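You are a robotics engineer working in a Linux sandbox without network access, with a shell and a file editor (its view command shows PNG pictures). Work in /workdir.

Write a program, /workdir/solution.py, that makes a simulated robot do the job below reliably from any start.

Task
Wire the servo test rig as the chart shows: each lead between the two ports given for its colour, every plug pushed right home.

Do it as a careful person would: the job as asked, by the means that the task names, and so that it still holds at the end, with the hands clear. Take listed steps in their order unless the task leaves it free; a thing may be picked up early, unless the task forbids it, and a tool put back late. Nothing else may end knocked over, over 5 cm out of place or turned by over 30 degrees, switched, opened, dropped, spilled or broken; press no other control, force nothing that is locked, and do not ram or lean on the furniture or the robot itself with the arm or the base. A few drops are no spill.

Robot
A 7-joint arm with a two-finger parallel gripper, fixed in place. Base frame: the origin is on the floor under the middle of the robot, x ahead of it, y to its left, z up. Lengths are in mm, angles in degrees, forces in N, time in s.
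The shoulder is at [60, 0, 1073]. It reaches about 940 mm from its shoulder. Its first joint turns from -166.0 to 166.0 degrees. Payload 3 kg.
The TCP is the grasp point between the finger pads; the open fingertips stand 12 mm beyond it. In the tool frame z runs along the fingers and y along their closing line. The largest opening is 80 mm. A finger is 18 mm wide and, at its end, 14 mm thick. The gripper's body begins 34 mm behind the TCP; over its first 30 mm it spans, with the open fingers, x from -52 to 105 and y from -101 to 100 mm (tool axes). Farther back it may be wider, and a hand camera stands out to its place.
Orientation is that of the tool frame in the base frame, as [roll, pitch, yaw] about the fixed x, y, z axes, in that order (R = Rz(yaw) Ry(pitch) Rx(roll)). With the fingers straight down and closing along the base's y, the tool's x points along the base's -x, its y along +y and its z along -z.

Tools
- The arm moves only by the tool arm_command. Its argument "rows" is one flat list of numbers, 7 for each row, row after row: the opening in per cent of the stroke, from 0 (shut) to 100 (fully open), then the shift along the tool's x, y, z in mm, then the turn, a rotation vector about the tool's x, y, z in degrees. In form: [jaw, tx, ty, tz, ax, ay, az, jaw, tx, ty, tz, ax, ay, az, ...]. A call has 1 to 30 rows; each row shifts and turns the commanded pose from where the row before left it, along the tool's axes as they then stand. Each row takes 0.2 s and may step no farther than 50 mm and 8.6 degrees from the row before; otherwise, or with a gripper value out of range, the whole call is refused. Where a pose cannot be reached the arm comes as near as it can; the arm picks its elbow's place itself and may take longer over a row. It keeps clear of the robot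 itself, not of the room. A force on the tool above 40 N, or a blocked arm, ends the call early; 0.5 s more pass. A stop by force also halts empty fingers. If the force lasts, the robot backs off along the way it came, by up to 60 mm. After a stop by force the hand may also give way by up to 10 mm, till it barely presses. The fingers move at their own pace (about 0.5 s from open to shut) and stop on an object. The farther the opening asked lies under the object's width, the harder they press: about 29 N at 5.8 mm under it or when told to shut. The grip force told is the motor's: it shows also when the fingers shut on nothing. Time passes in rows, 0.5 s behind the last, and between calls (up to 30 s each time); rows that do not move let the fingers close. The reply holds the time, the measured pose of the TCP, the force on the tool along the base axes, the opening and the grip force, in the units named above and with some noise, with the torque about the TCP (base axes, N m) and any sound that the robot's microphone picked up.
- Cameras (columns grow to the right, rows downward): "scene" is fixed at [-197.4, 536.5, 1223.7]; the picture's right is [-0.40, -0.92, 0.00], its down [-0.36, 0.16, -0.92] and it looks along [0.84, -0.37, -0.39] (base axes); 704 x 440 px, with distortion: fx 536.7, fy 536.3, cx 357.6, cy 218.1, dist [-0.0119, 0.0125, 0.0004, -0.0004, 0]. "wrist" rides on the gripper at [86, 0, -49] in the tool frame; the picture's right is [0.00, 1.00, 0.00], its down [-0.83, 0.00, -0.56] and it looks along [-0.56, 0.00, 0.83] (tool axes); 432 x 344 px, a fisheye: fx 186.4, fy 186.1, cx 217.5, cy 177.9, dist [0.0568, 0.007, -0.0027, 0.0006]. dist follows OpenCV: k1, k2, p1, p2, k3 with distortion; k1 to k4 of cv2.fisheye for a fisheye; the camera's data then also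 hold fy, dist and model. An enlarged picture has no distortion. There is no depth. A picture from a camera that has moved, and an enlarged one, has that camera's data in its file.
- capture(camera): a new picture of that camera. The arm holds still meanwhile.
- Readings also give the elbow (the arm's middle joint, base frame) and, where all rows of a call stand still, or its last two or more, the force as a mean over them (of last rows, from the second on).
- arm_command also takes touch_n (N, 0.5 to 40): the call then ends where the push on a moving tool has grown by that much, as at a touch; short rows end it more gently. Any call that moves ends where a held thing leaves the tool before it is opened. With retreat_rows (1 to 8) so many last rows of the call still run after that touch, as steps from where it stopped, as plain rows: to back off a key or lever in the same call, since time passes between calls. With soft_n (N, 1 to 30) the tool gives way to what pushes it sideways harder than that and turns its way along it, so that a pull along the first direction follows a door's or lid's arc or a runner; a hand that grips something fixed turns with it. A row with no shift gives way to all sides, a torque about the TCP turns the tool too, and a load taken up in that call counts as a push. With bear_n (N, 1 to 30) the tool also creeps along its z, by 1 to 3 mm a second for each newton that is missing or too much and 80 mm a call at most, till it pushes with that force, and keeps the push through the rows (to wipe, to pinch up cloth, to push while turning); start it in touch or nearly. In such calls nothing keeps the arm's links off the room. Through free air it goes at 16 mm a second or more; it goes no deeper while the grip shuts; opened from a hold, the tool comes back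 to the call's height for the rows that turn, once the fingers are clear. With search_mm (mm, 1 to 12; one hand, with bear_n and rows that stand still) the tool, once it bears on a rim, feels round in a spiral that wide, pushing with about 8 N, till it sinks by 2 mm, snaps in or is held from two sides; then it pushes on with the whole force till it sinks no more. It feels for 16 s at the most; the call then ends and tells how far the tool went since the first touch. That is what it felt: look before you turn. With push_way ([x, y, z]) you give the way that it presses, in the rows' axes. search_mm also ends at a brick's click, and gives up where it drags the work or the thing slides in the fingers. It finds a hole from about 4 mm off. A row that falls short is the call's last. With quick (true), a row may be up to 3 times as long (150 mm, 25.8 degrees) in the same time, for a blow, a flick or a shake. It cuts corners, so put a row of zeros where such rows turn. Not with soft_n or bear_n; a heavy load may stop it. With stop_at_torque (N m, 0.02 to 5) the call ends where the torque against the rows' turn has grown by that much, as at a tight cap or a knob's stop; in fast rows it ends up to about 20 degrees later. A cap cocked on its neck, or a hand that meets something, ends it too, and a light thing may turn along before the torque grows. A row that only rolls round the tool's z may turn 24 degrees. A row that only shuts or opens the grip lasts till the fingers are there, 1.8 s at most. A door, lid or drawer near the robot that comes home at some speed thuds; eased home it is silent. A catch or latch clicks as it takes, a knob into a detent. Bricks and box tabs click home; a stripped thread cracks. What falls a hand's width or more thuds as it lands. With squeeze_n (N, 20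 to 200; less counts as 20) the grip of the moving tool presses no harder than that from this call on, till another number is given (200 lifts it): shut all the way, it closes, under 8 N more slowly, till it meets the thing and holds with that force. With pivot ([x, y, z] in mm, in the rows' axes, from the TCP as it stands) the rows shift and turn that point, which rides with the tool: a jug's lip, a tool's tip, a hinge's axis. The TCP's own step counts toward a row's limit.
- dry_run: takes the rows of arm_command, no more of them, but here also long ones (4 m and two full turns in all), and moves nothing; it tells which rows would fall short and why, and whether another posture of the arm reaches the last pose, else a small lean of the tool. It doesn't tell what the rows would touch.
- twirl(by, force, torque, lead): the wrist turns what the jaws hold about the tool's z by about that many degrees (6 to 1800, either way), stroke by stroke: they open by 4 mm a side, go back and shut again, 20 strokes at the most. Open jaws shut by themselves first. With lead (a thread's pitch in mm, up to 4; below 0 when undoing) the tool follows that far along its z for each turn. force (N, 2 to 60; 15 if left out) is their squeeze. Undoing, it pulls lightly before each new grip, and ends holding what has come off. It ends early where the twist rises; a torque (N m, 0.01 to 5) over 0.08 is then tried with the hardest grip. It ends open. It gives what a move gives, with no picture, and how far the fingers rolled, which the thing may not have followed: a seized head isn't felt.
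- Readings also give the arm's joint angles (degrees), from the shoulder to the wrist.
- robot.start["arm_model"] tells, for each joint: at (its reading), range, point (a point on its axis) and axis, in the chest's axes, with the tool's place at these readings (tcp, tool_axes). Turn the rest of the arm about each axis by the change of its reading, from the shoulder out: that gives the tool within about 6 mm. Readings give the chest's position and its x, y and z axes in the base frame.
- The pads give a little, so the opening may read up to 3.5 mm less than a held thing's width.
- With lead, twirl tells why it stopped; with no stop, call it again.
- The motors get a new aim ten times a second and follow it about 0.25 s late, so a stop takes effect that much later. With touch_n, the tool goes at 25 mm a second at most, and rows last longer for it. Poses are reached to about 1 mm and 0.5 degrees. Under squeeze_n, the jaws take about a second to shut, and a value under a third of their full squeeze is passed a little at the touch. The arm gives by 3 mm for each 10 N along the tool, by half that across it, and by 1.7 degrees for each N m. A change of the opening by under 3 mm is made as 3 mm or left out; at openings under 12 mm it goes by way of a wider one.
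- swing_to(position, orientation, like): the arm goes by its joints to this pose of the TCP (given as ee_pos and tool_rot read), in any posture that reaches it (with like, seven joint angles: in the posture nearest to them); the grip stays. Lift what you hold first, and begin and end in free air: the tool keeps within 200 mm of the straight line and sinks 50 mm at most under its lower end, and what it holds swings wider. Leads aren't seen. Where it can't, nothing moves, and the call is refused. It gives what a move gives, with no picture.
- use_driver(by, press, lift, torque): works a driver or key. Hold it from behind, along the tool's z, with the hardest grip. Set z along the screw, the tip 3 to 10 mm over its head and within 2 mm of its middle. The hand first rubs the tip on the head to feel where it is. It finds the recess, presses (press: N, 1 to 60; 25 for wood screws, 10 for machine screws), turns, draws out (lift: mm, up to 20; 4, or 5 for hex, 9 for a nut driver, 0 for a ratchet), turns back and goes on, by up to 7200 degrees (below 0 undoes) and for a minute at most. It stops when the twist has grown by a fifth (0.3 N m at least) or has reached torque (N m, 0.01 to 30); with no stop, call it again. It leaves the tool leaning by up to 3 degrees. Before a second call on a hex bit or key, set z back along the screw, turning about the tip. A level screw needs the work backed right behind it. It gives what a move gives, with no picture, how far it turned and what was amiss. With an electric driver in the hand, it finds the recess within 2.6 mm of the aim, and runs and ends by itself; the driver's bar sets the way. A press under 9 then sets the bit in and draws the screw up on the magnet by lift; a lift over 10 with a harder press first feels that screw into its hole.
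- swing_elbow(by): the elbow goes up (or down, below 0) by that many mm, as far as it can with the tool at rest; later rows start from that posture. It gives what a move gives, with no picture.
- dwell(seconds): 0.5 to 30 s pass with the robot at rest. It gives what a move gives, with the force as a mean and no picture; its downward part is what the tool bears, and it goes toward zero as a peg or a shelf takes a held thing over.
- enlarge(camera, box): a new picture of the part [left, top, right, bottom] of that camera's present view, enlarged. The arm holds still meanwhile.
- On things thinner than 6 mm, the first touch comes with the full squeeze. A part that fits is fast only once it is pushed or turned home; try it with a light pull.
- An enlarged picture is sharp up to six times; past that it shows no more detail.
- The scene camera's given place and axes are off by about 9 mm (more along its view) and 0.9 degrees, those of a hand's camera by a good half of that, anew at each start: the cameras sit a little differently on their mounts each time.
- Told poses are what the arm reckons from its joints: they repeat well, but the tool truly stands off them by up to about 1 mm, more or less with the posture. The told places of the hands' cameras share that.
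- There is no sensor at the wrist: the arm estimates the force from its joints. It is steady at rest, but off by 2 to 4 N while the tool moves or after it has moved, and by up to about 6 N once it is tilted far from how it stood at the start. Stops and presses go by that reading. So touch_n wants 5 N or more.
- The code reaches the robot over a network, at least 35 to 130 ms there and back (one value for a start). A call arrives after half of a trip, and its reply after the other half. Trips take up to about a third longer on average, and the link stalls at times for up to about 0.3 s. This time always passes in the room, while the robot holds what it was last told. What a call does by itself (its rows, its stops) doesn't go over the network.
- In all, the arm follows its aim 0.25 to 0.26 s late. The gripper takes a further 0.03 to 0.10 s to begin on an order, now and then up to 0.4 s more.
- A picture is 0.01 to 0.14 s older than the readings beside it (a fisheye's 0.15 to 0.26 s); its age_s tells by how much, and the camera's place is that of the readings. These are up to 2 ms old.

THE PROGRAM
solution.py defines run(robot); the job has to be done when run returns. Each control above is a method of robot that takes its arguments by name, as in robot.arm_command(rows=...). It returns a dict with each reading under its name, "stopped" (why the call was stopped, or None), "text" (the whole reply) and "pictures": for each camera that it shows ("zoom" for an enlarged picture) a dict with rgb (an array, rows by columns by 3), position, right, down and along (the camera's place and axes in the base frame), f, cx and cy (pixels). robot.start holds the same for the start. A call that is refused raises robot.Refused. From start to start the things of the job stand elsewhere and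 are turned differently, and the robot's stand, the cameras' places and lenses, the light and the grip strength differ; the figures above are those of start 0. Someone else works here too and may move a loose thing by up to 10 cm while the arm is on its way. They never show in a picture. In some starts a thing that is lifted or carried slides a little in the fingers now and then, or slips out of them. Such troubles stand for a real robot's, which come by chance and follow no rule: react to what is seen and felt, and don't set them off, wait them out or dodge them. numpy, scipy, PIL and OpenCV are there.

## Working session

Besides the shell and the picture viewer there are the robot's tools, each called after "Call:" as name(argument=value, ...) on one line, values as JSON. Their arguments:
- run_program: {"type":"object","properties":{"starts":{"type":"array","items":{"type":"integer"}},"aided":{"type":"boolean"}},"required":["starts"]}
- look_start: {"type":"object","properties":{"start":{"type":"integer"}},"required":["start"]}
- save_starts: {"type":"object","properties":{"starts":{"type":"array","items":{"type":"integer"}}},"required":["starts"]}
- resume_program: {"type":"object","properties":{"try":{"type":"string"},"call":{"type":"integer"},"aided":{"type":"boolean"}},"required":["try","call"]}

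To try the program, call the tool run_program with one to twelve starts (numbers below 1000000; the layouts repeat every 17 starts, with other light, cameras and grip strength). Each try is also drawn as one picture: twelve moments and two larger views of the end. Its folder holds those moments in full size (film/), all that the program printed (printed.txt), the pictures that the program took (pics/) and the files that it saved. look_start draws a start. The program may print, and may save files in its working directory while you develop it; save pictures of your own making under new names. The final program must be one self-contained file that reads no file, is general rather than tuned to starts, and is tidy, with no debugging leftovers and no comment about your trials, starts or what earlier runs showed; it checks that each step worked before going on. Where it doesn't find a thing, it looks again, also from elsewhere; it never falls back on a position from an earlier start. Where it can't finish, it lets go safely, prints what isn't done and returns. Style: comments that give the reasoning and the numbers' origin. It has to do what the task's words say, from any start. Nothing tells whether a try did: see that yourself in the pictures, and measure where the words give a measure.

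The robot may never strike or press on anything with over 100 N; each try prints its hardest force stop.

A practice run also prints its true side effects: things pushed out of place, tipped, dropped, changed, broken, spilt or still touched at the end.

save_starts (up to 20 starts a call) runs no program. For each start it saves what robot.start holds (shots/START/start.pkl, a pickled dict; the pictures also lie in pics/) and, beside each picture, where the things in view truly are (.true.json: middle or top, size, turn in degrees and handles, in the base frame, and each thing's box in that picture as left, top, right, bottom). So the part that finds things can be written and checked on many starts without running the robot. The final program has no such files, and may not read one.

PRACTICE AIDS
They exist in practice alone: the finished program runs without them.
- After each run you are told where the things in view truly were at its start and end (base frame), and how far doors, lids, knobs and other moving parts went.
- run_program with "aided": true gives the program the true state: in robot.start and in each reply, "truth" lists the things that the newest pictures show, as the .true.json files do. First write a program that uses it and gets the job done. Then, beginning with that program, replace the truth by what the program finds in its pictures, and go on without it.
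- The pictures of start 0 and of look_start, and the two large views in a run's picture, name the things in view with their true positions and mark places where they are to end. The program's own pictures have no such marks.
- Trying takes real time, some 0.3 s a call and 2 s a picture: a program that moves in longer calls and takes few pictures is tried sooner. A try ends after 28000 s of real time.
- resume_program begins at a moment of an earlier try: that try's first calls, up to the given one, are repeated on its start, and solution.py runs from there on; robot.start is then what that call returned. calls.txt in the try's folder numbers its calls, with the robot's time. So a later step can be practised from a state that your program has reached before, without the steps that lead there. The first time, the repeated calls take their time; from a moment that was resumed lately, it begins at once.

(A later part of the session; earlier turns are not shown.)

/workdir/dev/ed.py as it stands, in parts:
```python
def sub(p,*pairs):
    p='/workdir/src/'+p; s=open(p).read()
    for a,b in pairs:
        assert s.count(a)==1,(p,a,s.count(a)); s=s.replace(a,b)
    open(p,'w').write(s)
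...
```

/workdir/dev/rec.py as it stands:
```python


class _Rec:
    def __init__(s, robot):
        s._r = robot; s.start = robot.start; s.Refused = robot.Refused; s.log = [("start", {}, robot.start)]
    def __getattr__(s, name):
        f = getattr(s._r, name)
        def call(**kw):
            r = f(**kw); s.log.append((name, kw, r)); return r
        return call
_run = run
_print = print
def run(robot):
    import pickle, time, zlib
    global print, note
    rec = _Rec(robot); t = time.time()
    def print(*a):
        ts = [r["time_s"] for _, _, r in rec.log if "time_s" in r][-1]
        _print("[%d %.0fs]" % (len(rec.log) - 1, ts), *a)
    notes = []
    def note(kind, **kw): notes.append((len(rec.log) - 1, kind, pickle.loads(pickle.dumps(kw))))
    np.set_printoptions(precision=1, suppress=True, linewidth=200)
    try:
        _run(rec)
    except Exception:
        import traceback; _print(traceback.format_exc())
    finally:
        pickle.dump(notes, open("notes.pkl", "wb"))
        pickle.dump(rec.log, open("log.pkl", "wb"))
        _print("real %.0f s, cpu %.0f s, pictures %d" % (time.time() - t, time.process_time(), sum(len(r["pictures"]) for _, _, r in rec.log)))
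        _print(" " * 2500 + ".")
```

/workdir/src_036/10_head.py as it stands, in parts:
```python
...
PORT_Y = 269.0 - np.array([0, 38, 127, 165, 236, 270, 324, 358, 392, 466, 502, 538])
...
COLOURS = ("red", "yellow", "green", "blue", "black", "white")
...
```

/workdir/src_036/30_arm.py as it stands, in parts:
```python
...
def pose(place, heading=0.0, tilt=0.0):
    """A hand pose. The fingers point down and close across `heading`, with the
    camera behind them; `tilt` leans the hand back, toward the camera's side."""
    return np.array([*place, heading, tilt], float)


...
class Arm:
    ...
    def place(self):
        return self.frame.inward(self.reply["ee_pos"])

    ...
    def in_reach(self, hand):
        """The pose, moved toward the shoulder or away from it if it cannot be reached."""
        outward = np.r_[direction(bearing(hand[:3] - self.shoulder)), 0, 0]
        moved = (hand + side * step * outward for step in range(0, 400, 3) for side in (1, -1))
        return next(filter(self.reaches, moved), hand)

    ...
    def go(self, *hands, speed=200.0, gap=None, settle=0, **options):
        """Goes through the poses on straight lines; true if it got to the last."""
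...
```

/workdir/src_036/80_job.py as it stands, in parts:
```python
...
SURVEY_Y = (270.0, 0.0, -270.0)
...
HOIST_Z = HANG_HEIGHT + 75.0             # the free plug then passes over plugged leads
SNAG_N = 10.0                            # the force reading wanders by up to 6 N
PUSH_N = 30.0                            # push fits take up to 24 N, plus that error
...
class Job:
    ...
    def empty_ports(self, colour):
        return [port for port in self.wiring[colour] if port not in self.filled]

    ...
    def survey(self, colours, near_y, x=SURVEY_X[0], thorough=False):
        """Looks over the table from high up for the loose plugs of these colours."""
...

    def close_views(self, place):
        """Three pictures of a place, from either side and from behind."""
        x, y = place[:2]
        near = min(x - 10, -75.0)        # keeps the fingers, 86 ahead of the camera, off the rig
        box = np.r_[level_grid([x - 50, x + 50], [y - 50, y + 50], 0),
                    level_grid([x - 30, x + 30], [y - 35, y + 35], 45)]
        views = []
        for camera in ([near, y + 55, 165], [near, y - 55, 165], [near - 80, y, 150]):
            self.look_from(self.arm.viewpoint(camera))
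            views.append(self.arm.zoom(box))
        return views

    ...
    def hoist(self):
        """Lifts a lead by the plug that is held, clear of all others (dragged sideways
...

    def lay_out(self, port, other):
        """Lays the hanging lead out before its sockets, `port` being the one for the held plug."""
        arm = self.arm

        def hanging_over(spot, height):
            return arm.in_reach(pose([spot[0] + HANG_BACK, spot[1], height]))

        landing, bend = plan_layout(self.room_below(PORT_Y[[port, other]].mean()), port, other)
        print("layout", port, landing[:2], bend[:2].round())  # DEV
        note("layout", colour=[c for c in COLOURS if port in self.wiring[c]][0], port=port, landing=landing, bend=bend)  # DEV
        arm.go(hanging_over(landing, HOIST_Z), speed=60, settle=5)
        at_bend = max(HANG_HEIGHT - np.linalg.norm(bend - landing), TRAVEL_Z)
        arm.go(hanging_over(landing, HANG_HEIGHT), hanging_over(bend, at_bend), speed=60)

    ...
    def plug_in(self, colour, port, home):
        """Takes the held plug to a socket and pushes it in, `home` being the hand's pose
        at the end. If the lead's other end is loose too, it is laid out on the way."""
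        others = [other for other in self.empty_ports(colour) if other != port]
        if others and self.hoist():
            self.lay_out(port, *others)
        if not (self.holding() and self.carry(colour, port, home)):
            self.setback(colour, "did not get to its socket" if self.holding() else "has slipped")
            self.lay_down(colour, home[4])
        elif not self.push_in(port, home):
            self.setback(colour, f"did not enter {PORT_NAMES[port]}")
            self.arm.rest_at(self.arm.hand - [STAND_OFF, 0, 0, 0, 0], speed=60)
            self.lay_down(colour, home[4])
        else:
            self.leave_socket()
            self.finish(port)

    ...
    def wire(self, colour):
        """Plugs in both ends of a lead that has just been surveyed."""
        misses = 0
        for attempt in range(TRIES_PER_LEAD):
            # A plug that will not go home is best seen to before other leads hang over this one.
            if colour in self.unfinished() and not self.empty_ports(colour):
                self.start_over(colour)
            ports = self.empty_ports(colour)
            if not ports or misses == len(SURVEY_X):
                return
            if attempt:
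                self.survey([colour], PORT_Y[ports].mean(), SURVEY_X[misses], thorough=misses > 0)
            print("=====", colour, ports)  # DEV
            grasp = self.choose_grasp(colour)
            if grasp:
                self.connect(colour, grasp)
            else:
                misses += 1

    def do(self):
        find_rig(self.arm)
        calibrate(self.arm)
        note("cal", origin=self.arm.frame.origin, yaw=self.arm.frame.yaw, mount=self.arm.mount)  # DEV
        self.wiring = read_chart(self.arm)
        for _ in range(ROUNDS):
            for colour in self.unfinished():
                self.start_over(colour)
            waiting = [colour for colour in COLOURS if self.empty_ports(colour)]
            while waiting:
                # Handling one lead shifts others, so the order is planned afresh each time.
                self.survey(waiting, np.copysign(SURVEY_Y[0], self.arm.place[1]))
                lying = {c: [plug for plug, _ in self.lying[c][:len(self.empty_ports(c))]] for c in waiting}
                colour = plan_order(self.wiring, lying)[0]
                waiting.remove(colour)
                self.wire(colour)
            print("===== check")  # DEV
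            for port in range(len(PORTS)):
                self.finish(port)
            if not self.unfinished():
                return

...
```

```bash
cd /workdir && cat src/70_grasp.py src/60_clutter.py
```

```text
# --------------------------------------------------------- planning a grasp

FINGER_WIDTH, FINGER_THICKNESS = 18.0, 14.0
TABLE_X, TABLE_Y = (-372.0, 20.0), (-385.0, 392.0)


def hand_boxes(gap):
    """The hand as boxes in the tool's axes (lower and upper corners): the two
    fingertips, their thicker roots, the body, its plug block and the camera."""
    inner, outer = gap / 2, gap / 2 + FINGER_THICKNESS
    return np.array([[[-9, inner, -6], [9, outer, 12]], [[-9, -outer, -6], [9, -inner, 12]],
                     [[-10, inner, -34], [10, outer + 11, -6]], [[-10, -outer - 11, -34], [10, -inner, -6]],
                     [[-20, -102, -130], [20, 102, -34]], [[-52, -23, -130], [0, 23, -48]],
                     [[55, -23, -100], [105, 23, -41]]], float)


def box_clearance(points, boxes):
    """Each point's distance from the nearest box."""
    return box_distance(points[..., None, :] - boxes.mean(1), np.ptp(boxes, axis=1) / 2).min(-1)


def plug_surface(plug):
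    """Points over a plug's body, boot and stiff piece of cable."""
    body = np.array(list(itertools.product(np.linspace(-1, 1, 7), (-1, 0, 1), (-1, 1)))) * BODY
    return np.r_[body, [[-20, 0, 3.5], [-25, 0, 3]]] @ plug_axes(plug).T + plug[:3]


# The upper front edge of the rig, and the ends of its top.
RIG_EDGE = np.r_[level_grid([0], np.arange(-RIG_HALF_LENGTH, RIG_HALF_LENGTH + 1, 7), BOX_TOP)[0],
                 level_grid([0], np.arange(-RIG_HALF_LENGTH, RIG_HALF_LENGTH + 1, 7), 55)[0],
                 level_grid([0], np.arange(-RIG_HALF_LENGTH, RIG_HALF_LENGTH + 1, 7), 30)[0],
                 level_grid(np.arange(0, 101, 7), [-RIG_HALF_LENGTH, RIG_HALF_LENGTH], BOX_TOP).reshape(-1, 3)]


LEAST_TILT, MOST_TILT = -8.0, 22.0       # with which the hand clears rig and table at a socket


class Grasp:
    """One way to take a plug: `along` its axis from the body's middle, turned by
    `askew`, with the lowest corner of the fingertips `floor` over the table."""

    def __init__(self, plug, along, askew, tilt, floor):
        self.along, self.floor = along, floor
        self.askew = askew  # DEV
        # The hand's tilt with the plug level, and the plug's slant where a socket does not allow that tilt.
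        self.level_tilt = tilt - plug[4]
        self.slant = np.clip(self.level_tilt, LEAST_TILT, MOST_TILT) - self.level_tilt
        self.contact = on_axis(plug, along)
        self.hand = pose(self.contact, plug[3] + askew, tilt)
        lean, skew = np.radians(abs(tilt)), np.radians(abs(askew))
        overlap = (self.contact[2] - floor - FINGER_WIDTH / 2 * np.sin(lean)) / np.cos(lean)
        self.hand[:3] -= (FINGERTIP - overlap) * tool_axes(self.hand)[:, 2]
        self.by_body = abs(along) < BODY[0] + FINGER_WIDTH / 2
        width = 2 * (np.abs(plug_axes(plug)[:, 1:].T @ direction(plug[3] + 90)) @ BODY[1:] if self.by_body else 3.0)
        # 3.5 mm a side covers the errors of camera and arm.
        self.gap = width / np.cos(skew) + FINGER_WIDTH * np.tan(skew) + 7.0
        self.sweep = np.zeros(3)         # from how far aside the shut fingers come in
        self.back = np.zeros(3)          # how the plug is drawn out before it is lifted
        self.final = False               # whether it can be pushed home from this grasp
        self.cost = 0.0

    def local(self, points):
        return (points - self.hand[:3]) @ tool_axes(self.hand)

    def at_socket(self, port):
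        """The hand's pose with the plug home, and the middle of its pin at the socket's height."""
        drop = (PIN_TIP - PIN_LENGTH / 2 - self.along) * np.sin(np.radians(self.slant))
        return pose(on_axis(seated_plug(port), self.along) + self.hand[:3] - self.contact - [0, 0, drop], 0,
                    self.level_tilt + self.slant)


SWEEPS = [reach * direction(heading) for reach in (22, 32, 42) for heading in range(0, 360, 45)]


def nearness(distances, margin):
    """1 at no distance, falling to 0 at `margin`."""
    return max(1.0 - np.min(distances, initial=margin) / margin, 0.0)


def price_cables(grasp, cables):
    """The risk of catching a cable between the fingers. Where it pays, the shut
    fingers are to come down aside and push raised cables off the plug first."""
    def risk(points):
        flat = np.r_[grasp.local(points)[:, :2], ((points - grasp.contact) @ turn("z", grasp.hand[3]))[:, :2]]
        return (10.0 * nearness(box_distance(flat, [FINGER_WIDTH / 2, grasp.gap / 2 + CABLE_RADIUS]), 6.0)
                + 1.0 * nearness(box_distance(flat, [FINGER_WIDTH / 2, grasp.gap / 2 + FINGER_THICKNESS]), 3.0))

    cables = cables[cables[:, 2] + CABLE_RADIUS > grasp.floor]
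    raised = cables[:, 2] > grasp.contact[2] + BODY[2] - 2.0
    plain, left = risk(cables), risk(cables[~raised])
    if plain - left > 1.5:
        level = turn("z", grasp.hand[3])
        for sweep in SWEEPS:
            flat = ((cables[raised] - grasp.contact) @ level - sweep)[:, :2]
            swept = (left + 1.5 + 0.02 * np.linalg.norm(sweep) + 0.01 * abs(sweep[0])
                     + 6.0 * nearness(box_distance(flat, [FINGER_WIDTH / 2, FINGER_THICKNESS]), 6.0))
            yield swept, level @ sweep
    yield plain, np.zeros(3)


def draw_back(grasp, cables):
    """How far back the plug has to go to come out from under the cables over its front."""
    local = (cables - grasp.contact) @ turn("z", grasp.hand[3])
    front = PIN_TIP - grasp.along + 6.0
    over = local[(local[:, 0] > 0) & (np.abs(local[:, 1]) < 10) & (local[:, 2] > 0)]
    return front - over[:, 0].min(initial=front)


def plan_grasp(arm, plug, ports, seated, loose, own, foreign, tried):
    """The least risky grasp, or None. One that is not final only serves to lay the plug
    down elsewhere. `loose` holds points on other loose plugs, `own` and `foreign` points
    on cables, and `tried` the hand poses of earlier grasps, which are not to be repeated."""
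    fixed = np.concatenate([RIG_EDGE] + [plug_surface(seated_plug(p)) for p in seated])
    fixed = fixed[np.linalg.norm(fixed[:, :2] - plug[:2], axis=1) < 220]
    cables = np.r_[foreign, own[(own[:, 2] > plug[2] + 5) | ((own - plug[:3]) @ direction(plug[3]) > BOOT_END)]]
    # Heights are good to about 2 mm, so what is that low lies on the table.
    cables[cables[:, 2] < 5.5, 2] = CABLE_RADIUS
    farthest = max(ports, key=lambda port: np.linalg.norm(PORTS[port] - arm.shoulder))
    # Sockets and arm's foot each tell the table's height to a millimetre or so; the higher one is safe.
    table = np.clip(arm.shoulder[2] - SHOULDER_HEIGHT, 0.0, 1.5)
    options = []
    for along, askew, tilt, floor in itertools.product((-4, -1, 2, -7, -10, 9, 16, -17, -30, -42),
                                                       (0, 12, -12, 25, -25, 45, -45),
                                                       (0, 5, 10, 15, 20, -7, -14, -20), (2.0, 4.5)):
        grasp = Grasp(plug, along, askew, tilt, max(table + floor, on_axis(plug, along)[2] - 6.0))
        home = grasp.at_socket(farthest)
        # Held farther forward, the fingers would meet the panel before the plug is home.
        grasp.final = -10 <= along <= 2 and abs(grasp.slant) < 5 and arm.reaches(home)
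        # Costs rank the risks: 1 is a slight one, 5 a second grasp, 10 a likely failure.
        grasp.cost = (0.06 * abs(along + 4) + 0.07 * abs(askew) + 0.02 * abs(home[4] - 1) + 0.3 * (floor - 2)
                      + (0.4 * abs(grasp.slant) if grasp.final else 5.0)
                      + 5.0 * (np.abs(tried - grasp.hand) < [5, 5, 9, 9, 45]).all(1).sum())
        # Shutting askew turns the plug, for which its pin needs room.
        tip = grasp.contact + (PIN_TIP - along) * direction(grasp.hand[3])
        if (grasp.by_body or floor == 2.0) and (askew == 0 or off_rig(tip, 0.15 * abs(askew))):
            options.append(grasp)
    best = None
    for grasp in sorted(options, key=lambda g: g.cost):
        if best and grasp.cost >= best.cost:
            break
        boxes = hand_boxes(grasp.gap)

        def room(shift):
            return box_clearance(grasp.local(fixed - shift), boxes).min(initial=99)

        clear = min(room([0, 0, rise]) for rise in (0, 12, 24, 36))
        if clear < 2.5 or not (arm.reaches(grasp.hand) and arm.reaches(grasp.hand + [0, 0, 30, 0, 0])):
            continue
        grasp.cost += 2.0 * nearness([clear], 7.0) + 12.0 * nearness(box_clearance(grasp.local(loose), boxes), 2.0)
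        ways_in = sorted(price_cables(grasp, cables), key=lambda way: way[0])
        risk, grasp.sweep = next((risk, sweep) for risk, sweep in ways_in
                                 if not sweep.any() or min(room(sweep + [0, 0, rise]) for rise in (10, 25, 40)) > 2.5)
        grasp.cost += risk
        for length in np.linspace(0, draw_back(grasp, foreign), 6):
            back = -length * direction(grasp.hand[3])
            if min(room(back + [0, 0, rise]) for rise in (3, 18, 36)) < 2.5:
                break
            grasp.back = back
        if not best or grasp.cost < best.cost:
            best = grasp
    return best


# ------------------------------------------------------- planning the order

CABLE_LENGTH = 420.0


def hanging_loop(ports):
    """Where a lead will lie once it is plugged in: a U from socket to socket."""
    left, right = PORT_Y[ports]
    radius, start = (left - right) / 2, SEATED_X + BOOT_END
    straight = max(CABLE_LENGTH - np.pi * radius, 0) / 2
    angles = np.linspace(0, np.pi, 40)
    bend = np.c_[start - straight - radius * np.sin(angles), (left + right) / 2 + radius * np.cos(angles)]
    return np.r_[[[0, left]], bend, [[0, right]]].astype(np.float32)


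def plan_order(wiring, lying):
    """The order of leads in which finished ones hang least over plugs still to be taken."""
    def hindrance(ports, plug):
        depth = cv2.pointPolygonTest(hanging_loop(ports), plug[:2].tolist(), True)
        return (0.6 * (depth > 0) + 2.0 * nearness([abs(depth)], 30.0)
                + 5.0 * nearness(box_distance(plug[:2] - PORTS[ports, :2], [55, 25]), 25.0))

    def total(order):
        # Only one plug of a lead is taken from where it lies, so the easier one counts most.
        plugs = [sum((costs[first, later] for first in order[:i]), np.zeros(len(lying[later])))
                 for i, later in enumerate(order) if lying[later]]
        return sum(cost.min() + 0.3 * cost.max() for cost in plugs)

    costs = {(first, later): np.array([hindrance(wiring[first], plug) for plug in lying[later]])
             for first, later in itertools.permutations(lying, 2)}
    return min(itertools.permutations(lying), key=total)


# ---------------------------------------------------- planning a place to lie

def free_room(view, shoulder):
    """A function that tells how far points of the table are from any lead, from its
    edge and from the part that is too near for the arm."""
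    cell = 2.0
    xs, ys = np.arange(TABLE_X[0], -10, cell), np.arange(*TABLE_Y, cell)
    grid = level_grid(xs, ys, BODY[2])
    free = view.shows(grid, 3) & (np.linalg.norm((grid - shoulder)[..., :2], axis=2) > LEAST_STRETCH + 40)
    for evidence in (Evidence(view, colour) for colour in COLOURS):
        flat = cv2.GaussianBlur(view.sample(grid, evidence.image), (0, 0), 0.6)
        thin = cv2.morphologyEx(flat, cv2.MORPH_TOPHAT, disc(22 / cell)) > 1.5
        labels, _ = ndimage.label(thin, np.ones((3, 3)))
        free &= ~(thin & (np.bincount(labels.ravel())[labels] > 12))
    room = ndimage.distance_transform_edt(np.pad(free, 1))[1:-1, 1:-1] * cell
    note("room", room=room)  # DEV
    return lambda points: ndimage.map_coordinates(room, (points[:, :2] - [xs[0], ys[0]]).T / cell, order=1)


HANG_BACK = 55.0                         # a held plug's cable droops this far behind the TCP
HANG_HEIGHT = 465.0                      # of the TCP when the other plug's pin just touches the table
STAND_OFF = 40.0                         # behind home, which leaves the pin 23 from the panel
ROOM_WANTED = 55.0                       # round a plug's middle, for the fingers and for error


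def plan_layout(room, port, other):
    """How to lay out a hanging lead. The free plug lands near its socket, `other`, and tips
    over the way the hand moves; the cable is paid out from it to a bend and on toward
    `port`, so that it lies in an open curve. Gives the landing place and the bend."""
    length, side = HANG_HEIGHT - 60.0, np.sign(PORT_Y[other] - PORT_Y[port])
    spots = level_grid(np.arange(-330, -90, 10), np.arange(-340, 341, 10), 0).reshape(-1, 3)
    end = np.array([SEATED_X - STAND_OFF - HANG_BACK, PORT_Y[port], 0])
    near = spots[np.linalg.norm(end - spots, axis=1) < length - 30]
    options = []
    for angle in range(180, 301, 15):
        way = direction(side * angle)
        run = (length ** 2 - ((end - near) ** 2).sum(1)) / (2 * (length - (end - near) @ way))
        bends, plugs = near + run[:, None] * way, near + PIN_TIP * way
        aside = side * np.cross(unit(end - bends), plugs - bends)[:, 2]
        on_table = (bends[:, 0] > TABLE_X[0] + 15) & (bends[:, 0] < -160) & (np.abs(bends[:, 1]) < 365)
        fit = on_table & (run > 110) & (aside > 60)
        merit = (np.minimum(room(plugs), ROOM_WANTED) - 1000 * ~fit
                 - 0.05 * np.linalg.norm(plugs - [-170, PORT_Y[other], 0], axis=1) - 0.03 * (angle - 180))
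        options.append((merit.max(), near[merit.argmax()], bends[merit.argmax()]))
    return max(options, key=lambda option: option[0])[1:]


# ----------------------------------------------------------- seeing cables

def cable_mask(view, colour, scale):
    """Where a picture with `scale` pixels to the mm shows plastic as thin as a cable."""
    image = cv2.resize(plastic_image(view, colour).astype(np.float32), None, fx=0.5, fy=0.5,
                       interpolation=cv2.INTER_AREA)
    thin = cv2.morphologyEx(cv2.GaussianBlur(image, (0, 0), 0.7), cv2.MORPH_TOPHAT, disc(4.5 * scale))
    rgb = cv2.resize(view.rgb, thin.shape[::-1], interpolation=cv2.INTER_AREA) / view.white()
    grey = np.ptp(rgb, axis=2) < 0.25 * rgb.max(2) + 8
    mask = ((thin > (2.5 if colour == "black" else 1.3)) & (grey | (colour in HUES))).astype(np.float32)
    # The blur allows for pictures that disagree by a millimetre.
    return cv2.GaussianBlur(cv2.resize(mask, view.rgb.shape[1::-1]), (0, 0), 1.2 * scale)


def behind_plug(view, plug, points):
    """Which points lie in line with the plug, as the camera sees them."""
    local, eye = (points - plug[:3]) @ plug_axes(plug), (view.place - plug[:3]) @ plug_axes(plug)
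    rays = unit(local - eye)
    depths = np.linalg.norm(eye) + np.arange(-36, 37, 2.0)
    return plug_distance(eye + depths[:, None, None] * rays).min(0) < 2.0


def cables_near(views, middle, plugs):
    """Points on the middle lines of the cables round a place, by colour: those
    where all pictures show a cable of that colour. `plugs` holds the known
    (colour, pose) pairs, whose own plastic is left out."""
    span, heights = np.arange(-48, 48.1, 1.5), np.arange(0.3, 66, 1.5)
    grid = np.stack([level_grid(middle[0] + span, middle[1] + span, z) for z in heights])
    pixels = [np.clip(view.project(grid), -10, 1e4).astype(np.float32).reshape(-1, len(span), 2) for view in views]
    found = {}
    for colour in COLOURS:
        votes = np.array([cv2.remap(cable_mask(view, colour, view.focal[0] / np.linalg.norm(view.place - middle)),
                                    uv, None, cv2.INTER_LINEAR).reshape(grid.shape[:3])
                          for view, uv in zip(views, pixels)])
        # The lines of sight cross at a slant, so a cable is smeared up and down.
        agreed = votes.prod(0)
        crest = agreed >= 0.93 * ndimage.maximum_filter(agreed, (13, 3, 3))
        points = grid[crest & (votes.min(0) > 0.4) & (grid[..., 0] < -8)]
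        for plug_colour, plug in plugs:
            points = points[plug_distance((points - plug[:3]) @ plug_axes(plug)) > 0.8]
            if plug_colour == colour:
                points = points[sum(behind_plug(view, plug, points) for view in views) < 2]
        # A cable goes on; a few points by themselves are a chance match.
        found[colour] = points[(np.linalg.norm(points[:, None] - points, axis=2) < 9).sum(1) > 3]
    return found
```

```bash
cd /workdir; cat dev/resume.py; cat mk.sh fin.sh; ls; ls tries 2>/dev/null | tail -30
```

```text
# python3 dev/resume.py 'code using job, arm' RUN [RUN..]: harness for resume_program; picks the run by its joint angles
import sys,base64,zlib; sys.path.insert(0,'/workdir/dev')
from lib import *
data=[]
for d in sys.argv[2:]:
    r=Run(d); st={k:v for k,v in r.log[0][2].items() if k not in('truth','pictures')}
    w=dict(r.log[0][2]['pictures']['wrist']); w['rgb']=np.zeros_like(w['rgb']); st['pictures']={'wrist':w}
    states={(x['time_s'],round(x['ee_pos'][0]/3)):i for i,(n,kw,x) in enumerate(r.log) if 'ee_pos' in x}
    data.append((d,st,r.frame.origin,r.frame.yaw,r.mount,[(i,x['time_s'],x['ee_pos']) for i,(n,kw,x) in enumerate(r.log) if 'ee_pos' in x],[(i,k['port'],k['out']) for i,k in r.of('seated')]))
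blob=base64.b64encode(zlib.compress(pickle.dumps(data))).decode()
src=''.join(open(f).read() for f in sorted(glob.glob('/workdir/src/*.py')))
src+='''

def run(robot):
    import pickle,base64,zlib
    data=pickle.loads(zlib.decompress(base64.b64decode("%s")))
    now=robot.start
    _,call,(name,st,o,y,m,_,seen)=min(((abs(t-now["time_s"])+np.linalg.norm(np.subtract(p,now["ee_pos"])),i,d) for d in data for i,t,p in d[5]),key=lambda x:x[0])
    class R: start=st
    arm=Arm(R); arm.robot=robot; arm.reply=now; arm.aim=arm.measured(); arm.frame=Frame(o,y); arm.mount=m
    arm.gap=0 if now["finger_force"]>5 else now["opening"]
    note("cal",origin=o,yaw=y,mount=m)
    robot.log[0]=("start",{},st)
    job=Job(arm); job.wiring=dict(black=[0,5],red=[1,2],white=[3,4],yellow=[6,11],blue=[7,10],green=[8,9])
    for i,p,out in seen:
        if i<=call and out is not None: job.filled.add(p); job.home.add(p)
    print("resumed",name,call,job.filled)
    exec(%r,dict(globals(),job=job,arm=arm,call=call,name=name))
'''%(blob,sys.argv[1])
open('/workdir/solution.py','w').write(src+open('/workdir/dev/rec.py').read())
cd /workdir; cat src/*.py dev/rec.py > solution.py; python3 -c "import solution"
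cd /workdir; cat src/*.py | grep -v '# DEV$' > solution.py; python3 -c "import solution"
dev
fin.sh
final_017.py
final_022.py
final_030.py
mk.sh
pics
runs
shots
solution.py
src
src_009
src_016
src_036
start0
v
```

```bash
cd /workdir && ls runs | tail -45 && for r in 044 045; do cat runs/${r}_*/printed.txt | tail -15; ls runs/${r}_*; done; cat dev/b.sh; grep -n "survey\|=====\|layout" runs/036_start51015/printed.txt | head -40
```

```text
029_start3025
029_start3053
029_start3064
029_start3081
029_start3099
029_start3102
029_start3104
029_start3118
030_start51000
030_start51001
030_start51002
030_start51003
030_start51004
030_start51005
030_start51006
030_start51007
030_start51008
030_start51009
030_start51010
030_start51011
032_start51006
033_start51006
034_start51007
035_start51007
036_start51007
036_start51012
036_start51013
036_start51014
036_start51015
036_start51016
036_start51023
036_start51024
036_start51029
036_start51041
037_start51015
038_start51015
039_start51015
040_start51015
041_start51015
042_start51015
043_start51015
044_start51015
045_start51015
046_start51015
047_start51015
[2 477s] layout 2 [-180.  240.] [-341.  197.]
[7 506s] entered 8.7 [-8.3  0.3  0.2] [-4.7  1.5 -2.6] False
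[8 508s] bear [-0.7  0.3  0.4] [-24.8   0.9   3.3] snap None
[12 513s] out 2 0.5
[14 515s] survey yellow [(array([-241.,   51.,  -96.]), 0.82), (array([-123.,  100.,  -39.]), 0.73), (array([-233.,  196.,  -60.]), 0.56), (array([-228.,  164.,   84.]), 0.45)]
[21 521s] close [('yellow', array([-240.5,   50.2,    6. ,  -96.4,    0.4,    0.8]), 0.83)]
[21 521s] grasp -1 0 [-240.   51.   14.  -96.    0.] cost 0.2   True
[24 530s] down [ 0.9 -0.2  1.8] [-0.3  0.1  2. ] None
[25 531s] shut 11.2 30.9 [ 0.5 -0.7  4. ]
[26 535s] lifted True 11.2 [ 0.  -0.3 -2.9]
[27 554s] HOIST True
[29 561s] AWAY True [-200.4  -98.9  600.5] [ 0.4  0.7 -1.7]
[31 570s] AWAY True [-200.5 -299.   600.9] [ 1.3  1.6 -0.8]
real 136 s, cpu 4 s, pictures 12
                                                                                                                                                                                                                                                                                                                                                                                                                                                                                                                                                                                                                                                                                                                                                                                                                                                                                                                                                                                                                                                                                                                                                                                                                                                                                                                                                                                                                                                                                                                                                                                                                                                                                                                                   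                                                                                                                                                                                                                                                                                                                                                                                                                                                                                                                                                                                                                                                                                                                                                                                                                                                                 .
calls.txt
film
film.png
log.pkl
notes.pkl
pics
printed.txt
solution.py
[8 508s] bear [-0.7  0.3  0.4] [-24.3   0.8   3.6] snap None
[12 513s] out 2 0.75
[14 515s] survey yellow [(array([-239.,   50.,  -96.]), 0.82), (array([-123.,  100.,  -39.]), 0.73), (array([-233.,  195.,  -60.]), 0.56)]
[21 522s] close [('red', array([-104.9,  155. ,   25.3,  163.3,   -7.3,   -0.4]), 0.32), ('yellow', array([-122.1,   98.2,    5.8,  -39.8,    0. ,    0.2]), 0.77)]
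[21 522s] grasp -4 0 [-125.  101.   14.  -40.    0.] cost 2.1 SWEEP back 42 True
[26 534s] down [ 0.5 -0.7 -0.1] [ 0.6  0.1 -0.3] None
[27 535s] shut 11.2 30.7 [ 0.7  0.1 -0.3]
[28 540s] lifted True 11.2 [ 1.2  0.1 -1.4]
[29 544s] hoist failed [-164.7  133.9  170.7] [ 5.3 -2.  -5.6] 11.0 stopped in row 6: the force on the tool changed by as much as was asked; the commanded pose now lies on the row's line, as far along as the tool got
[29 544s] slacken [-164.7  133.9  170.7] [ 5.3 -2.  -5.6] 11.0
[31 569s] HOIST True
[33 580s] AWAY True [-199.4  -99.9  602.3] [ 1.6 -0.1 -1.5]
[35 589s] AWAY True [-197.5 -300.2  601.7] [-0.5  0.5 -0.6]
real 193 s, cpu 6 s, pictures 12
                                                                                                                                                                                                                                                                                                                                                                                                                                                                                                                                                                                                                                                                                                                                                                                                                                                                                                                                                                                                                                                                                                                                                                                                                                                                                                                                                                                                                                                                                                                                                                                                                                                                                                                                                                                             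                                                                                                                                                                                                                                                                                                                                                                                                                                                                                                                                                                                                                                                                                                                                                                                                       .
calls.txt
film
film.png
log.pkl
notes.pkl
pics
printed.txt
solution.py
cd /workdir; python3 dev/resume.py '
def side():
    arm.robot.enlarge(camera="scene",box=[150,0,650,440])
job.lay_out(2,1)
home=Grasp(seated_plug(2),-4,0,0,PORT_Z-4.4).hand
job.carry("red",2,home); job.push_in(2,home); job.leave_socket(); job.finish(2)
if '$1': job.survey(["red"],230); job.wire("red")
job.survey(["yellow"],100); side()
job.lying["yellow"]=[sorted(job.lying["yellow"][:2],key=lambda f:f[0][0])['$2']]
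job.take(job.choose_grasp("yellow"))
ok=job.hoist(); print("HOIST",ok); side()
if ok:
  for y in (-100,-300):
    print("AWAY",arm.go(arm.in_reach(pose([-200,y,600])),speed=100,touch_n=10),arm.place,arm.force); side()
' 036_start51015
4:[21 34s] survey red [(array([-100.,  143.,   38.]), 0.76), (array([-129.,  179.,   40.]), 0.76), (array([-257.,   17., -147.]), 0.56)]
5:[21 34s] survey yellow [(array([-88.,  19.,   0.]), 0.8), (array([-86.,  64.,   3.]), 0.79)]
6:[21 34s] survey green [(array([-64., 245.,  -7.]), 0.67), (array([-58., 291.,  -7.]), 0.66)]
7:[21 34s] survey blue [(array([-125., -279.,   11.]), 0.76), (array([-134., -234.,   11.]), 0.74)]
8:[21 34s] survey black [(array([-60., -81.,  -1.]), 0.78), (array([-58., -35.,  -4.]), 0.76), (array([-234.,  -74.,  -10.]), 0.58), (array([-368.,  393., -171.]), 0.53)]
9:[21 34s] survey white [(array([ -80., -117.,  -12.]), 0.8), (array([ -90., -162.,  -12.]), 0.76), (array([-293.,   41., -116.]), 0.55), (array([-117.,  162.,  133.]), 0.5)]
10:[21 34s] ===== white [3, 4]
16:[35 75s] layout 3 [-210.  120.] [-210.  303.]
20:[47 117s] survey white [(array([-222.,  116.,  -81.]), 0.69), (array([-293.,   43., -123.]), 0.54), (array([-205.,   28.,    9.]), 0.44), (array([-239.,   72.,  173.]), 0.44)]
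21:[47 117s] ===== white [4]
37:[98 248s] survey white [(array([-170.,  190.,  115.]), 0.71), (array([-128.,  121.,  -49.]), 0.54), (array([-293.,   42., -121.]), 0.54), (array([-171.,   65.,   19.]), 0.5)]
38:[98 248s] ===== white [4]
47:[123 304s] survey red [(array([-100.,  142.,   38.]), 0.76), (array([-129.,  178.,   40.]), 0.76), (array([-258.,   17., -149.]), 0.56), (array([-269.,   70.,   59.]), 0.41)]
48:[123 304s] survey yellow [(array([-87.,  64.,   1.]), 0.83), (array([-86.,  19.,  -3.]), 0.66)]
49:[123 304s] survey green [(array([-64., 245.,  -7.]), 0.66), (array([-58., 290.,  -7.]), 0.66)]
50:[123 304s] survey blue [(array([-125., -279.,   11.]), 0.76), (array([-134., -234.,   10.]), 0.74)]
51:[123 304s] survey black [(array([-60., -81.,  -1.]), 0.79), (array([-58., -35.,  -4.]), 0.76), (array([-368.,  393., -170.]), 0.52), (array([-151.,  -82., -177.]), 0.45)]
52:[123 304s] ===== green [8, 9]
58:[137 345s] layout 9 [-140. -120.] [-313. -220.]
62:[153 389s] survey green [(array([-160.,  -92.,   37.]), 0.7)]
63:[153 389s] ===== green [8]
72:[178 437s] survey red [(array([-100.,  142.,   38.]), 0.77), (array([-129.,  178.,   39.]), 0.76), (array([-257.,   17., -147.]), 0.56), (array([-270.,   68.,   60.]), 0.41)]
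73:[178 437s] survey yellow [(array([-87.,  64.,   1.]), 0.83), (array([ -92.,   19., -183.]), 0.54)]
74:[178 437s] survey blue [(array([-125., -279.,   11.]), 0.76), (array([-134., -234.,   10.]), 0.75)]
75:[178 437s] survey black [(array([-59., -80.,  -4.]), 0.78), (array([-58., -35.,  -4.]), 0.76), (array([-368.,  393., -171.]), 0.54), (array([  -5., -207.,   98.]), 0.53)]
76:[178 437s] ===== red [1, 2]
82:[192 476s] layout 2 [-180.  240.] [-341.  197.]
87:[205 522s] survey red [(array([-119.,  390.,   54.]), 0.79)]
88:[205 522s] ===== red [1]
97:[230 572s] survey yellow [(array([-226.,   38.,  -92.]), 0.81), (array([-118.,  101.,  -23.]), 0.71), (array([-216.,  168.,   92.]), 0.64)]
98:[230 572s] survey blue [(array([-125., -279.,   11.]), 0.76), (array([-134., -234.,   10.]), 0.75)]
99:[230 572s] survey black [(array([-59., -80.,  -5.]), 0.78), (array([-58., -35.,  -3.]), 0.76), (array([  -6., -207.,   99.]), 0.55), (array([-367.,  393., -170.]), 0.53)]
100:[230 572s] ===== black [0, 5]
106:[244 612s] layout 5 [-110.  300.] [-218.  271.]
110:[257 659s] survey black [(array([-158.,  272.,   51.]), 0.71), (array([-367.,  393., -171.]), 0.53), (array([-210.,  200., -124.]), 0.51)]
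111:[257 659s] ===== black [0]
120:[282 705s] survey yellow [(array([-226.,   38.,  -93.]), 0.81), (array([-119.,  100.,  -24.]), 0.7), (array([-215.,  165.,   93.]), 0.63), (array([-223.,   96.,   89.]), 0.48)]
121:[282 705s] survey blue [(array([-125., -279.,   11.]), 0.76), (array([-134., -234.,   11.]), 0.75)]
122:[282 705s] ===== blue [7, 10]
128:[296 744s] layout 10 [-140.  -90.] [-304.  -90.]
```

```bash
cd /workdir && cat > dev/shift.py <<'E'
import re,glob,sys,numpy as np
from numpy import array
n=0;rows=[]
for pat in sys.argv[1:]:
  for f in sorted(glob.glob(f'runs/{pat}*/printed.txt')):
    last={};started=set();cur=None
    for l in open(f):
        m=re.match(r'\[(\d+) (\d+)s\] ===== (\w+) \[(.*)\]',l)
        if m:
            if m[3] not in started: n+=1
            started.add(m[3]);cur=m[3]
        m=re.match(r'\[(\d+) (\d+)s\] survey (\w+) (\[.*\])',l)
        if m and m[3] not in started:
            try: fits=eval(m[4])[:2]
            except Exception: continue
            if m[3] in last and fits and last[m[3]]:
                d=np.array([[np.linalg.norm(a[0][:2]-b[0][:2]) for b in last[m[3]]] for a in fits])
                if d.min(1).max()>20: rows.append((f.split('/')[1],m[2],cur,m[3],d.min(1).round(),[s for _,s in fits],[s for _,s in last[m[3]]]))
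            last[m[3]]=fits
print(n,'leads')
for r in rows:
    if r[4].min()>15: print(*r)
print(len(rows))
E
python3 dev/shift.py 017 02 03[2-6]
```

```text
109 leads
029_start3025 495 red green [ 24. 197.] [0.65, 0.36] [0.66, 0.65]
029_start3025 626 black green [36. 50.] [0.64, 0.62] [0.65, 0.36]
029_start3064 378 yellow red [47. 64.] [0.76, 0.76] [0.78, 0.78]
036_start51012 305 white black [24. 18.] [0.71, 0.69] [0.75, 0.7]
036_start51013 180 yellow white [52. 33.] [0.8, 0.8] [0.76, 0.76]
036_start51013 460 green black [42. 34.] [0.77, 0.75] [0.79, 0.74]
036_start51014 574 green red [16. 26.] [0.74, 0.73] [0.77, 0.75]
036_start51015 572 red yellow [135.  48.] [0.81, 0.71] [0.83, 0.54]
29
```

```bash
cd /workdir && grep -c "hoist failed" runs/*/printed.txt | grep -v ":0"; grep -h -A3 "hoist failed" runs/0[123]*/printed.txt | cut -c1-150 | head -90
```

```text
runs/008_start3/printed.txt:1
runs/009_start12/printed.txt:1
runs/009_start4/printed.txt:1
runs/011_start12/printed.txt:1
runs/012_start4/printed.txt:1
runs/013_start4/printed.txt:1
runs/014_start12/printed.txt:1
runs/015_start20/printed.txt:1
runs/015_start46/printed.txt:1
runs/016_start63/printed.txt:1
runs/029_start3102/printed.txt:1
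runs/036_start51012/printed.txt:1
runs/036_start51015/printed.txt:22
runs/036_start51041/printed.txt:1
runs/039_start51015/printed.txt:2
runs/045_start51015/printed.txt:1
runs/047_start51015/printed.txt:2
[77 576s] hoist failed [-174.7 -104.8  120. ] [ 6.7 -0.2 -2.8] 11.0 stopped in row 3: the force on the tool changed by as much as was asked; the comma
[78 581s] slacken True [ -63.2 -108.1   89.7] [-0.4 -0.8  1.2] 11.2
[81 595s] entered -0.7 [-17.7   1.1   0.6] [-0.  -1.1  1.3] True
[82 600s] search [-0.3 -0.2 -1.5] [-9.6 -0.8  2.6] snap stopped in row 10: it sank and bears again, or is held from two sides; the commanded pose is n
--
[24 802s] hoist failed [-155.2  167.8  123.6] [ 8.1  2.  -6. ] 11.1 stopped in row 4: the force on the tool changed by as much as was asked; the comma
[25 807s] slacken True [-65.3 180.8  88.2] [ 0.2 -0.4 -1.2] 11.1
[28 825s] entered 8.4 [-8.6 -0.7 -0.4] [-1.8 -1.5 -1.2] False
[29 828s] bear [ 0.3 -1.1 -1. ] [-23.3   1.9   4.5] snap None
--
[36 822s] hoist failed [-156.1  167.9  120. ] [ 5.9  0.2 -3.6] 11.1 stopped in row 4: the force on the tool changed by as much as was asked; the comma
[37 826s] slacken True [-65.7 168.7  88.8] [-0.8  0.1 -1. ] 11.1
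[40 846s] layout 6 [-140. -270.] [-274. -270.]
[46 880s] entered -1.2 [-18.2   1.    1.4] [-1.2 -0.2  0.3] True
--
[53 523s] hoist failed [-178.1 -113.3  122.4] [ 6.2 -1.3 -3.3] 11.0 stopped in row 3: the force on the tool changed by as much as was asked; the comma
[54 528s] slacken True [ -61.3 -125.    88.9] [ 1.1 -0.6  1. ] 11.0
[57 548s] layout 3 [-140.   20.] [-323.   69.]
[62 576s] entered 11.0 [-6.  -0.2  0.7] [-0.6 -1.3 -2.6] True
--
[271 684s] hoist failed [-172.7 -193.9  136.7] [ 5.5  0.5 -6.3] 10.9 stopped in row 4: the force on the tool changed by as much as was asked; the comm
[272 689s] slacken True [ -65.  -189.9   89.5] [ 0.6 -0.6 -2.3] 10.9
[275 709s] layout 3 [-140.   20.] [-323.   69.]
[280 738s] entered -0.7 [-17.7  -0.4   2.3] [-0.3 -2.3 -2.1] True
--
[186 479s] hoist failed [-145.3 -128.8  178.4] [ 6.9  3.7 -4.9] 11.1 stopped in row 6: the force on the tool changed by as much as was asked; the comm
[187 485s] slacken True [ -65.2 -102.9   90.3] [-0.8  1.5 -2.4] 11.1
[190 505s] layout 4 [-160.  100.] [-324.    5.]
[195 534s] entered -1.5 [-18.5  -0.3   2.5] [-0.4 -0.1 -0.7] True
--
[186 475s] hoist failed [-145.5 -126.2  180.9] [ 5.4  1.2 -7.7] 11.0 stopped in row 6: the force on the tool changed by as much as was asked; the comm
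[187 481s] slacken True [ -62.8 -116.4   90.5] [-0.1  0.4 -0.5] 11.0
[190 501s] layout 3 [-140.   30.] [-313.  130.]
[196 529s] entered 0.8 [-16.2   3.    2.5] [-1.6  0.9 -1.1] True
--
[334 813s] hoist failed [-132.3   67.9  151.7] [ 4.7  0.9 -4.4] 11.2 stopped in row 5: the force on the tool changed by as much as was asked; the comm
[334 813s] slacken [-132.3   67.9  151.7] [ 4.7  0.9 -4.4] 11.2
[338 837s] layout 6 [-140. -270.] [-274. -270.]
[344 872s] entered 8.8 [-8.2 -1.1  0.6] [-4.6  0.2 -2.8] False
--
[327 824s] hoist failed [-122.6   83.6  172.2] [ 5.7  0.6 -6.8] 10.9 stopped in row 7: the force on the tool changed by as much as was asked; the comm
[327 824s] slacken [-122.6   83.6  172.2] [ 5.7  0.6 -6.8] 10.9
[331 849s] layout 6 [-140. -270.] [-274. -270.]
[337 883s] entered 0.5 [-16.5   2.1   2.2] [-1.1 -0.6  2.2] True
--
[359 900s] hoist failed [-164.9  119.2  112. ] [ 8.3 -3.  -5. ] 11.0 stopped in row 3: the force on the tool changed by as much as was asked; the comm
[359 900s] slacken [-164.9  119.2  112. ] [ 8.3 -3.  -5. ] 11.0
[361 920s] hoist failed [-52.8 100.8 443.8] [-0.1 -0.9 -5.9] 11.2 stopped in row 20: the force on the tool changed by as much as was asked; the comman
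[361 920s] slacken [-52.8 100.8 443.8] [-0.1 -0.9 -5.9] 11.2
[365 950s] entered 1.1 [-15.9   0.2   0.3] [-1.5  0.5  0.5] True
[366 953s] search [0.  0.  1.7] [-12.6   0.4   2.5] snap stopped in row 10: it sank and bears again, or is held from two sides; the commanded pose is 
--
[623 1508s] hoist failed [-87.3 -53.9 387.1] [ 1.2  2.2 -6.1] 11.2 stopped in row 19: the force on the tool changed by as much as was asked; the comma
[623 1508s] slacken [-87.3 -53.9 387.1] [ 1.2  2.2 -6.1] 11.2
[625 1534s] hoist failed [-52.6 -22.5 407.3] [ 0.8  0.9 -4.7] 11.2 stopped in row 18: the force on the tool changed by as much as was asked; the comma
[625 1534s] slacken [-52.6 -22.5 407.3] [ 0.8  0.9 -4.7] 11.2
[627 1560s] carry failed [-107.2 -238.5   89.6] [ 0.8  4.9 -0.3] 11.2 stopped in row 17: the force on the tool changed by as much as was asked; the co
[627 1560s] 1560 s: a yellow plug did not get to its socket.
--
[684 1687s] hoist failed [-72.1 -31.9 249.9] [ 1.5  4.  -6.7] 11.0 stopped in row 10: the force on the tool changed by as much as was asked; the comma
[684 1687s] slacken [-72.1 -31.9 249.9] [ 1.5  4.  -6.7] 11.0
[686 1707s] hoist failed [-52.4   9.6 364. ] [-0.1  0.8 -6.5] 10.8 stopped in row 16: the force on the tool changed by as much as was asked; the comma
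[686 1707s] slacken [-52.4   9.6 364. ] [-0.1  0.8 -6.5] 10.8
[690 1730s] entered 10.5 [-6.5  2.4 -0.1] [-5.4 -0.7 -1.1] False
[691 1733s] bear [ 3.9  2.2 -2.5] [-22.9   0.9   1.6] None None
--
[717 1798s] hoist failed [-87.9  79.6 411. ] [ 1.6 -1.  -4.1] 11.2 stopped in row 18: the force on the tool changed by as much as was asked; the comma
[717 1798s] slacken [-87.9  79.6 411. ] [ 1.6 -1.  -4.1] 11.2
[719 1825s] hoist failed [-53.7  62.  413.1] [ 0.6 -0.6 -4.9] 11.2 stopped in row 18: the force on the tool changed by as much as was asked; the comma
[719 1825s] slacken [-53.7  62.  413.1] [ 0.6 -0.6 -4.9] 11.2
[723 1853s] entered 7.4 [-9.6 -0.2  1.2] [-0.8  2.2  1.2] True
[724 1864s] search [1.5 0.3 3.3] [-11.4  -0.5   0.7] snap stopped in row 10: it sank and bears again, or is held from two sides; the commanded pose is
--
[920 2311s] hoist failed [-87.5 -54.4 367.7] [ 0.6  0.5 -5.8] 11.2 stopped in row 18: the force on the tool changed by as much as was asked; the comma
[920 2311s] slacken [-87.5 -54.4 367.7] [ 0.6  0.5 -5.8] 11.2
[922 2336s] hoist failed [-53.8 -44.5 377.3] [ 0.5  0.2 -5.1] 11.2 stopped in row 17: the force on the tool changed by as much as was asked; the comma
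[922 2336s] slacken [-53.8 -44.5 377.3] [ 0.5  0.2 -5.1] 11.2
[924 2359s] carry failed [-107.  -241.7   87.2] [ 0.5  5.2 -1.1] 11.2 stopped in row 15: the force on the tool changed by as much as was asked; the co
[924 2359s] 2359 s: a yellow plug did not get to its socket.
--
[944 2411s] hoist failed [-165.4  -77.5  246.8] [ 2.4  4.2 -4.1] 11.5 stopped in row 10: the force on the tool changed by as much as was asked; the co
[944 2411s] slacken [-165.4  -77.5  246.8] [ 2.4  4.2 -4.1] 11.5
[946 2430s] hoist failed [-56.6 -37.2 331.7] [ 0.8  3.  -4.6] 11.5 stopped in row 14: the force on the tool changed by as much as was asked; the comma
[946 2430s] slacken [-56.6 -37.2 331.7] [ 0.8  3.  -4.6] 11.5
[950 2452s] entered 10.9 [-6.1  3.8  0.2] [-1.2 -0.8  0. ] False
[951 2455s] bear [ 6.   2.8 -4.7] [-20.9  -1.   -0. ] None None
--
[1009 2560s] hoist failed [-88.3 -31.5 330.5] [ 1.1  0.6 -5.3] 11.0 stopped in row 15: the force on the tool changed by as much as was asked; the comm
[1009 2560s] slacken [-88.3 -31.5 330.5] [ 1.1  0.6 -5.3] 11.0
[1011 2582s] hoist failed [-55.6 -21.5 339.2] [ 1.1  2.2 -5.8] 11.0 stopped in row 14: the force on the tool changed by as much as was asked; the comm
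```

```bash
cd /workdir && cat dev/ed.py && cat > /tmp/e1.py <<'E'
import sys; sys.path.insert(0,'/workdir/dev')
from ed import *
f='80_job.py'
sub(f,'''SNAG_N = 10.0 ''','''APART_Z = 600.0                          # with 300 to the side, over 670 from a socket
SNAG_N = 10.0 ''')
sub(f,'''    def close_views(self, place):''','''    def shifted_leads(self):
        """Surveys the leads that are still wholly loose; gives those that have left their place."""
        before = {colour: self.lying[colour][:2] for colour in self.lying if len(self.empty_ports(colour)) == 2}
        if before:
            self.survey(list(before), np.copysign(SURVEY_Y[0], self.arm.place[1]))
        # Brushed by a neighbour, a lead seldom moves by 30 at both ends.
        return [colour for colour in before if all(np.linalg.norm(old[:2] - new[:2]) > 30
                                                   for old, _ in before[colour] for new, _ in self.lying[colour][:2])]

    def close_views(self, place):''')
sub(f,'''    def lay_out(self, port, other):''','''    def draw_apart(self):
        """Draws the hanging lead away from any that is plugged in at one end only. If the
        two are wound round each other, the free end of that one runs out. True if nothing held."""
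        half_done = [port for colour in COLOURS if self.empty_ports(colour)
                     for port in self.filled.intersection(self.wiring[colour])]
        return all(self.arm.go(self.arm.in_reach(pose([-200, -np.copysign(300, PORT_Y[port]), APART_Z])),
                               speed=100, touch_n=SNAG_N) for port in half_done)

    def lay_out(self, port, other):''')
sub(f,'''        if others and self.hoist():''','''        if others and self.hoist() and self.draw_apart():''')
sub(f,'''            else:
                misses += 1
''','''            else:
                misses += 1
            # A lead that was woven into this one has come along with it. It has to come off
            # now: round a lead that is fast at both ends, it would draw up into a knot.
            if len(ports) == 2 and len(self.empty_ports(colour)) == 1:
                for other in self.shifted_leads():
                    print("shifted", other)  # DEV
                    self.wire(other)
''')
sub(f,'''                waiting.remove(colour)
                self.wire(colour)
''','''                self.wire(colour)
                waiting = [other for other in waiting if other != colour and self.empty_ports(other)]
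''')
E
python3 /tmp/e1.py && sh mk.sh && awk 'length>120' src/80_job.py | grep -v DEV
```

```text
def sub(p,*pairs):
    p='/workdir/src/'+p; s=open(p).read()
    for a,b in pairs:
        assert s.count(a)==1,(p,a,s.count(a)); s=s.replace(a,b)
    open(p,'w').write(s)
def between(p,a,b,new):
    p='/workdir/src/'+p; s=open(p).read(); assert s.count(a)==1,(a,s.count(a))
    i=s.index(a); j=s.index(b,i+1) if b else len(s); open(p,'w').write(s[:i]+new+s[j:])Traceback (most recent call last):
  File "/tmp/e1.py", line 4, in <module>
    sub(f,'''SNAG_N = 10.0 ''','''APART_Z = 600.0                          # with 300 to the side, over 670 from a socket
    ~~~^^^^^^^^^^^^^^^^^^^^^^^^^^^^^^^^^^^^^^^^^^^^^^^^^^^^^^^^^^^^^^^^^^^^^^^^^^^^^^^^^^^^^^^^^^^^^^^^^^^^^^^^^^^^^^^^^^
    SNAG_N = 10.0 ''')
    ^^^^^^^^^^^^^^^^^^
  File "/workdir/dev/ed.py", line 3, in sub
    for a,b in pairs:
        ^^^
ValueError: too many values to unpack (expected 2)
```

```bash
cd /workdir && sed -i 's/^from ed import \*/from ed import sub as s0\ndef sub(f,a,b): s0(f,(a,b))/' /tmp/e1.py && python3 /tmp/e1.py && sh mk.sh && awk 'length>120' src/80_job.py | grep -v DEV; diff src_036/80_job.py src/80_job.py
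```

```text
7a8
> APART_Z = 600.0                          # with 300 to the side, over 670 from a socket
76a78,86
>     def shifted_leads(self):
>         """Surveys the leads that are still wholly loose; gives those that have left their place."""
>         before = {colour: self.lying[colour][:2] for colour in self.lying if len(self.empty_ports(colour)) == 2}
>         if before:
>             self.survey(list(before), np.copysign(SURVEY_Y[0], self.arm.place[1]))
>         # Brushed by a neighbour, a lead seldom moves by 30 at both ends.
>         return [colour for colour in before if all(np.linalg.norm(old[:2] - new[:2]) > 30
>                                                    for old, _ in before[colour] for new, _ in self.lying[colour][:2])]
> 
247a258,265
>     def draw_apart(self):
>         """Draws the hanging lead away from any that is plugged in at one end only. If the
>         two are wound round each other, the free end of that one runs out. True if nothing held."""
>         half_done = [port for colour in COLOURS if self.empty_ports(colour)
>                      for port in self.filled.intersection(self.wiring[colour])]
>         return all(self.arm.go(self.arm.in_reach(pose([-200, -np.copysign(300, PORT_Y[port]), APART_Z])),
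>                                speed=100, touch_n=SNAG_N) for port in half_done)
> 
346c364
<         if others and self.hoist():
---
>         if others and self.hoist() and self.draw_apart():
428a447,452
>             # A lead that was woven into this one has come along with it. It has to come off
>             # now: round a lead that is fast at both ends, it would draw up into a knot.
>             if len(ports) == 2 and len(self.empty_ports(colour)) == 1:
>                 for other in self.shifted_leads():
>                     print("shifted", other)  # DEV
>                     self.wire(other)
444d467
<                 waiting.remove(colour)
445a469
>                 waiting = [other for other in waiting if other != colour and self.empty_ports(other)]
```

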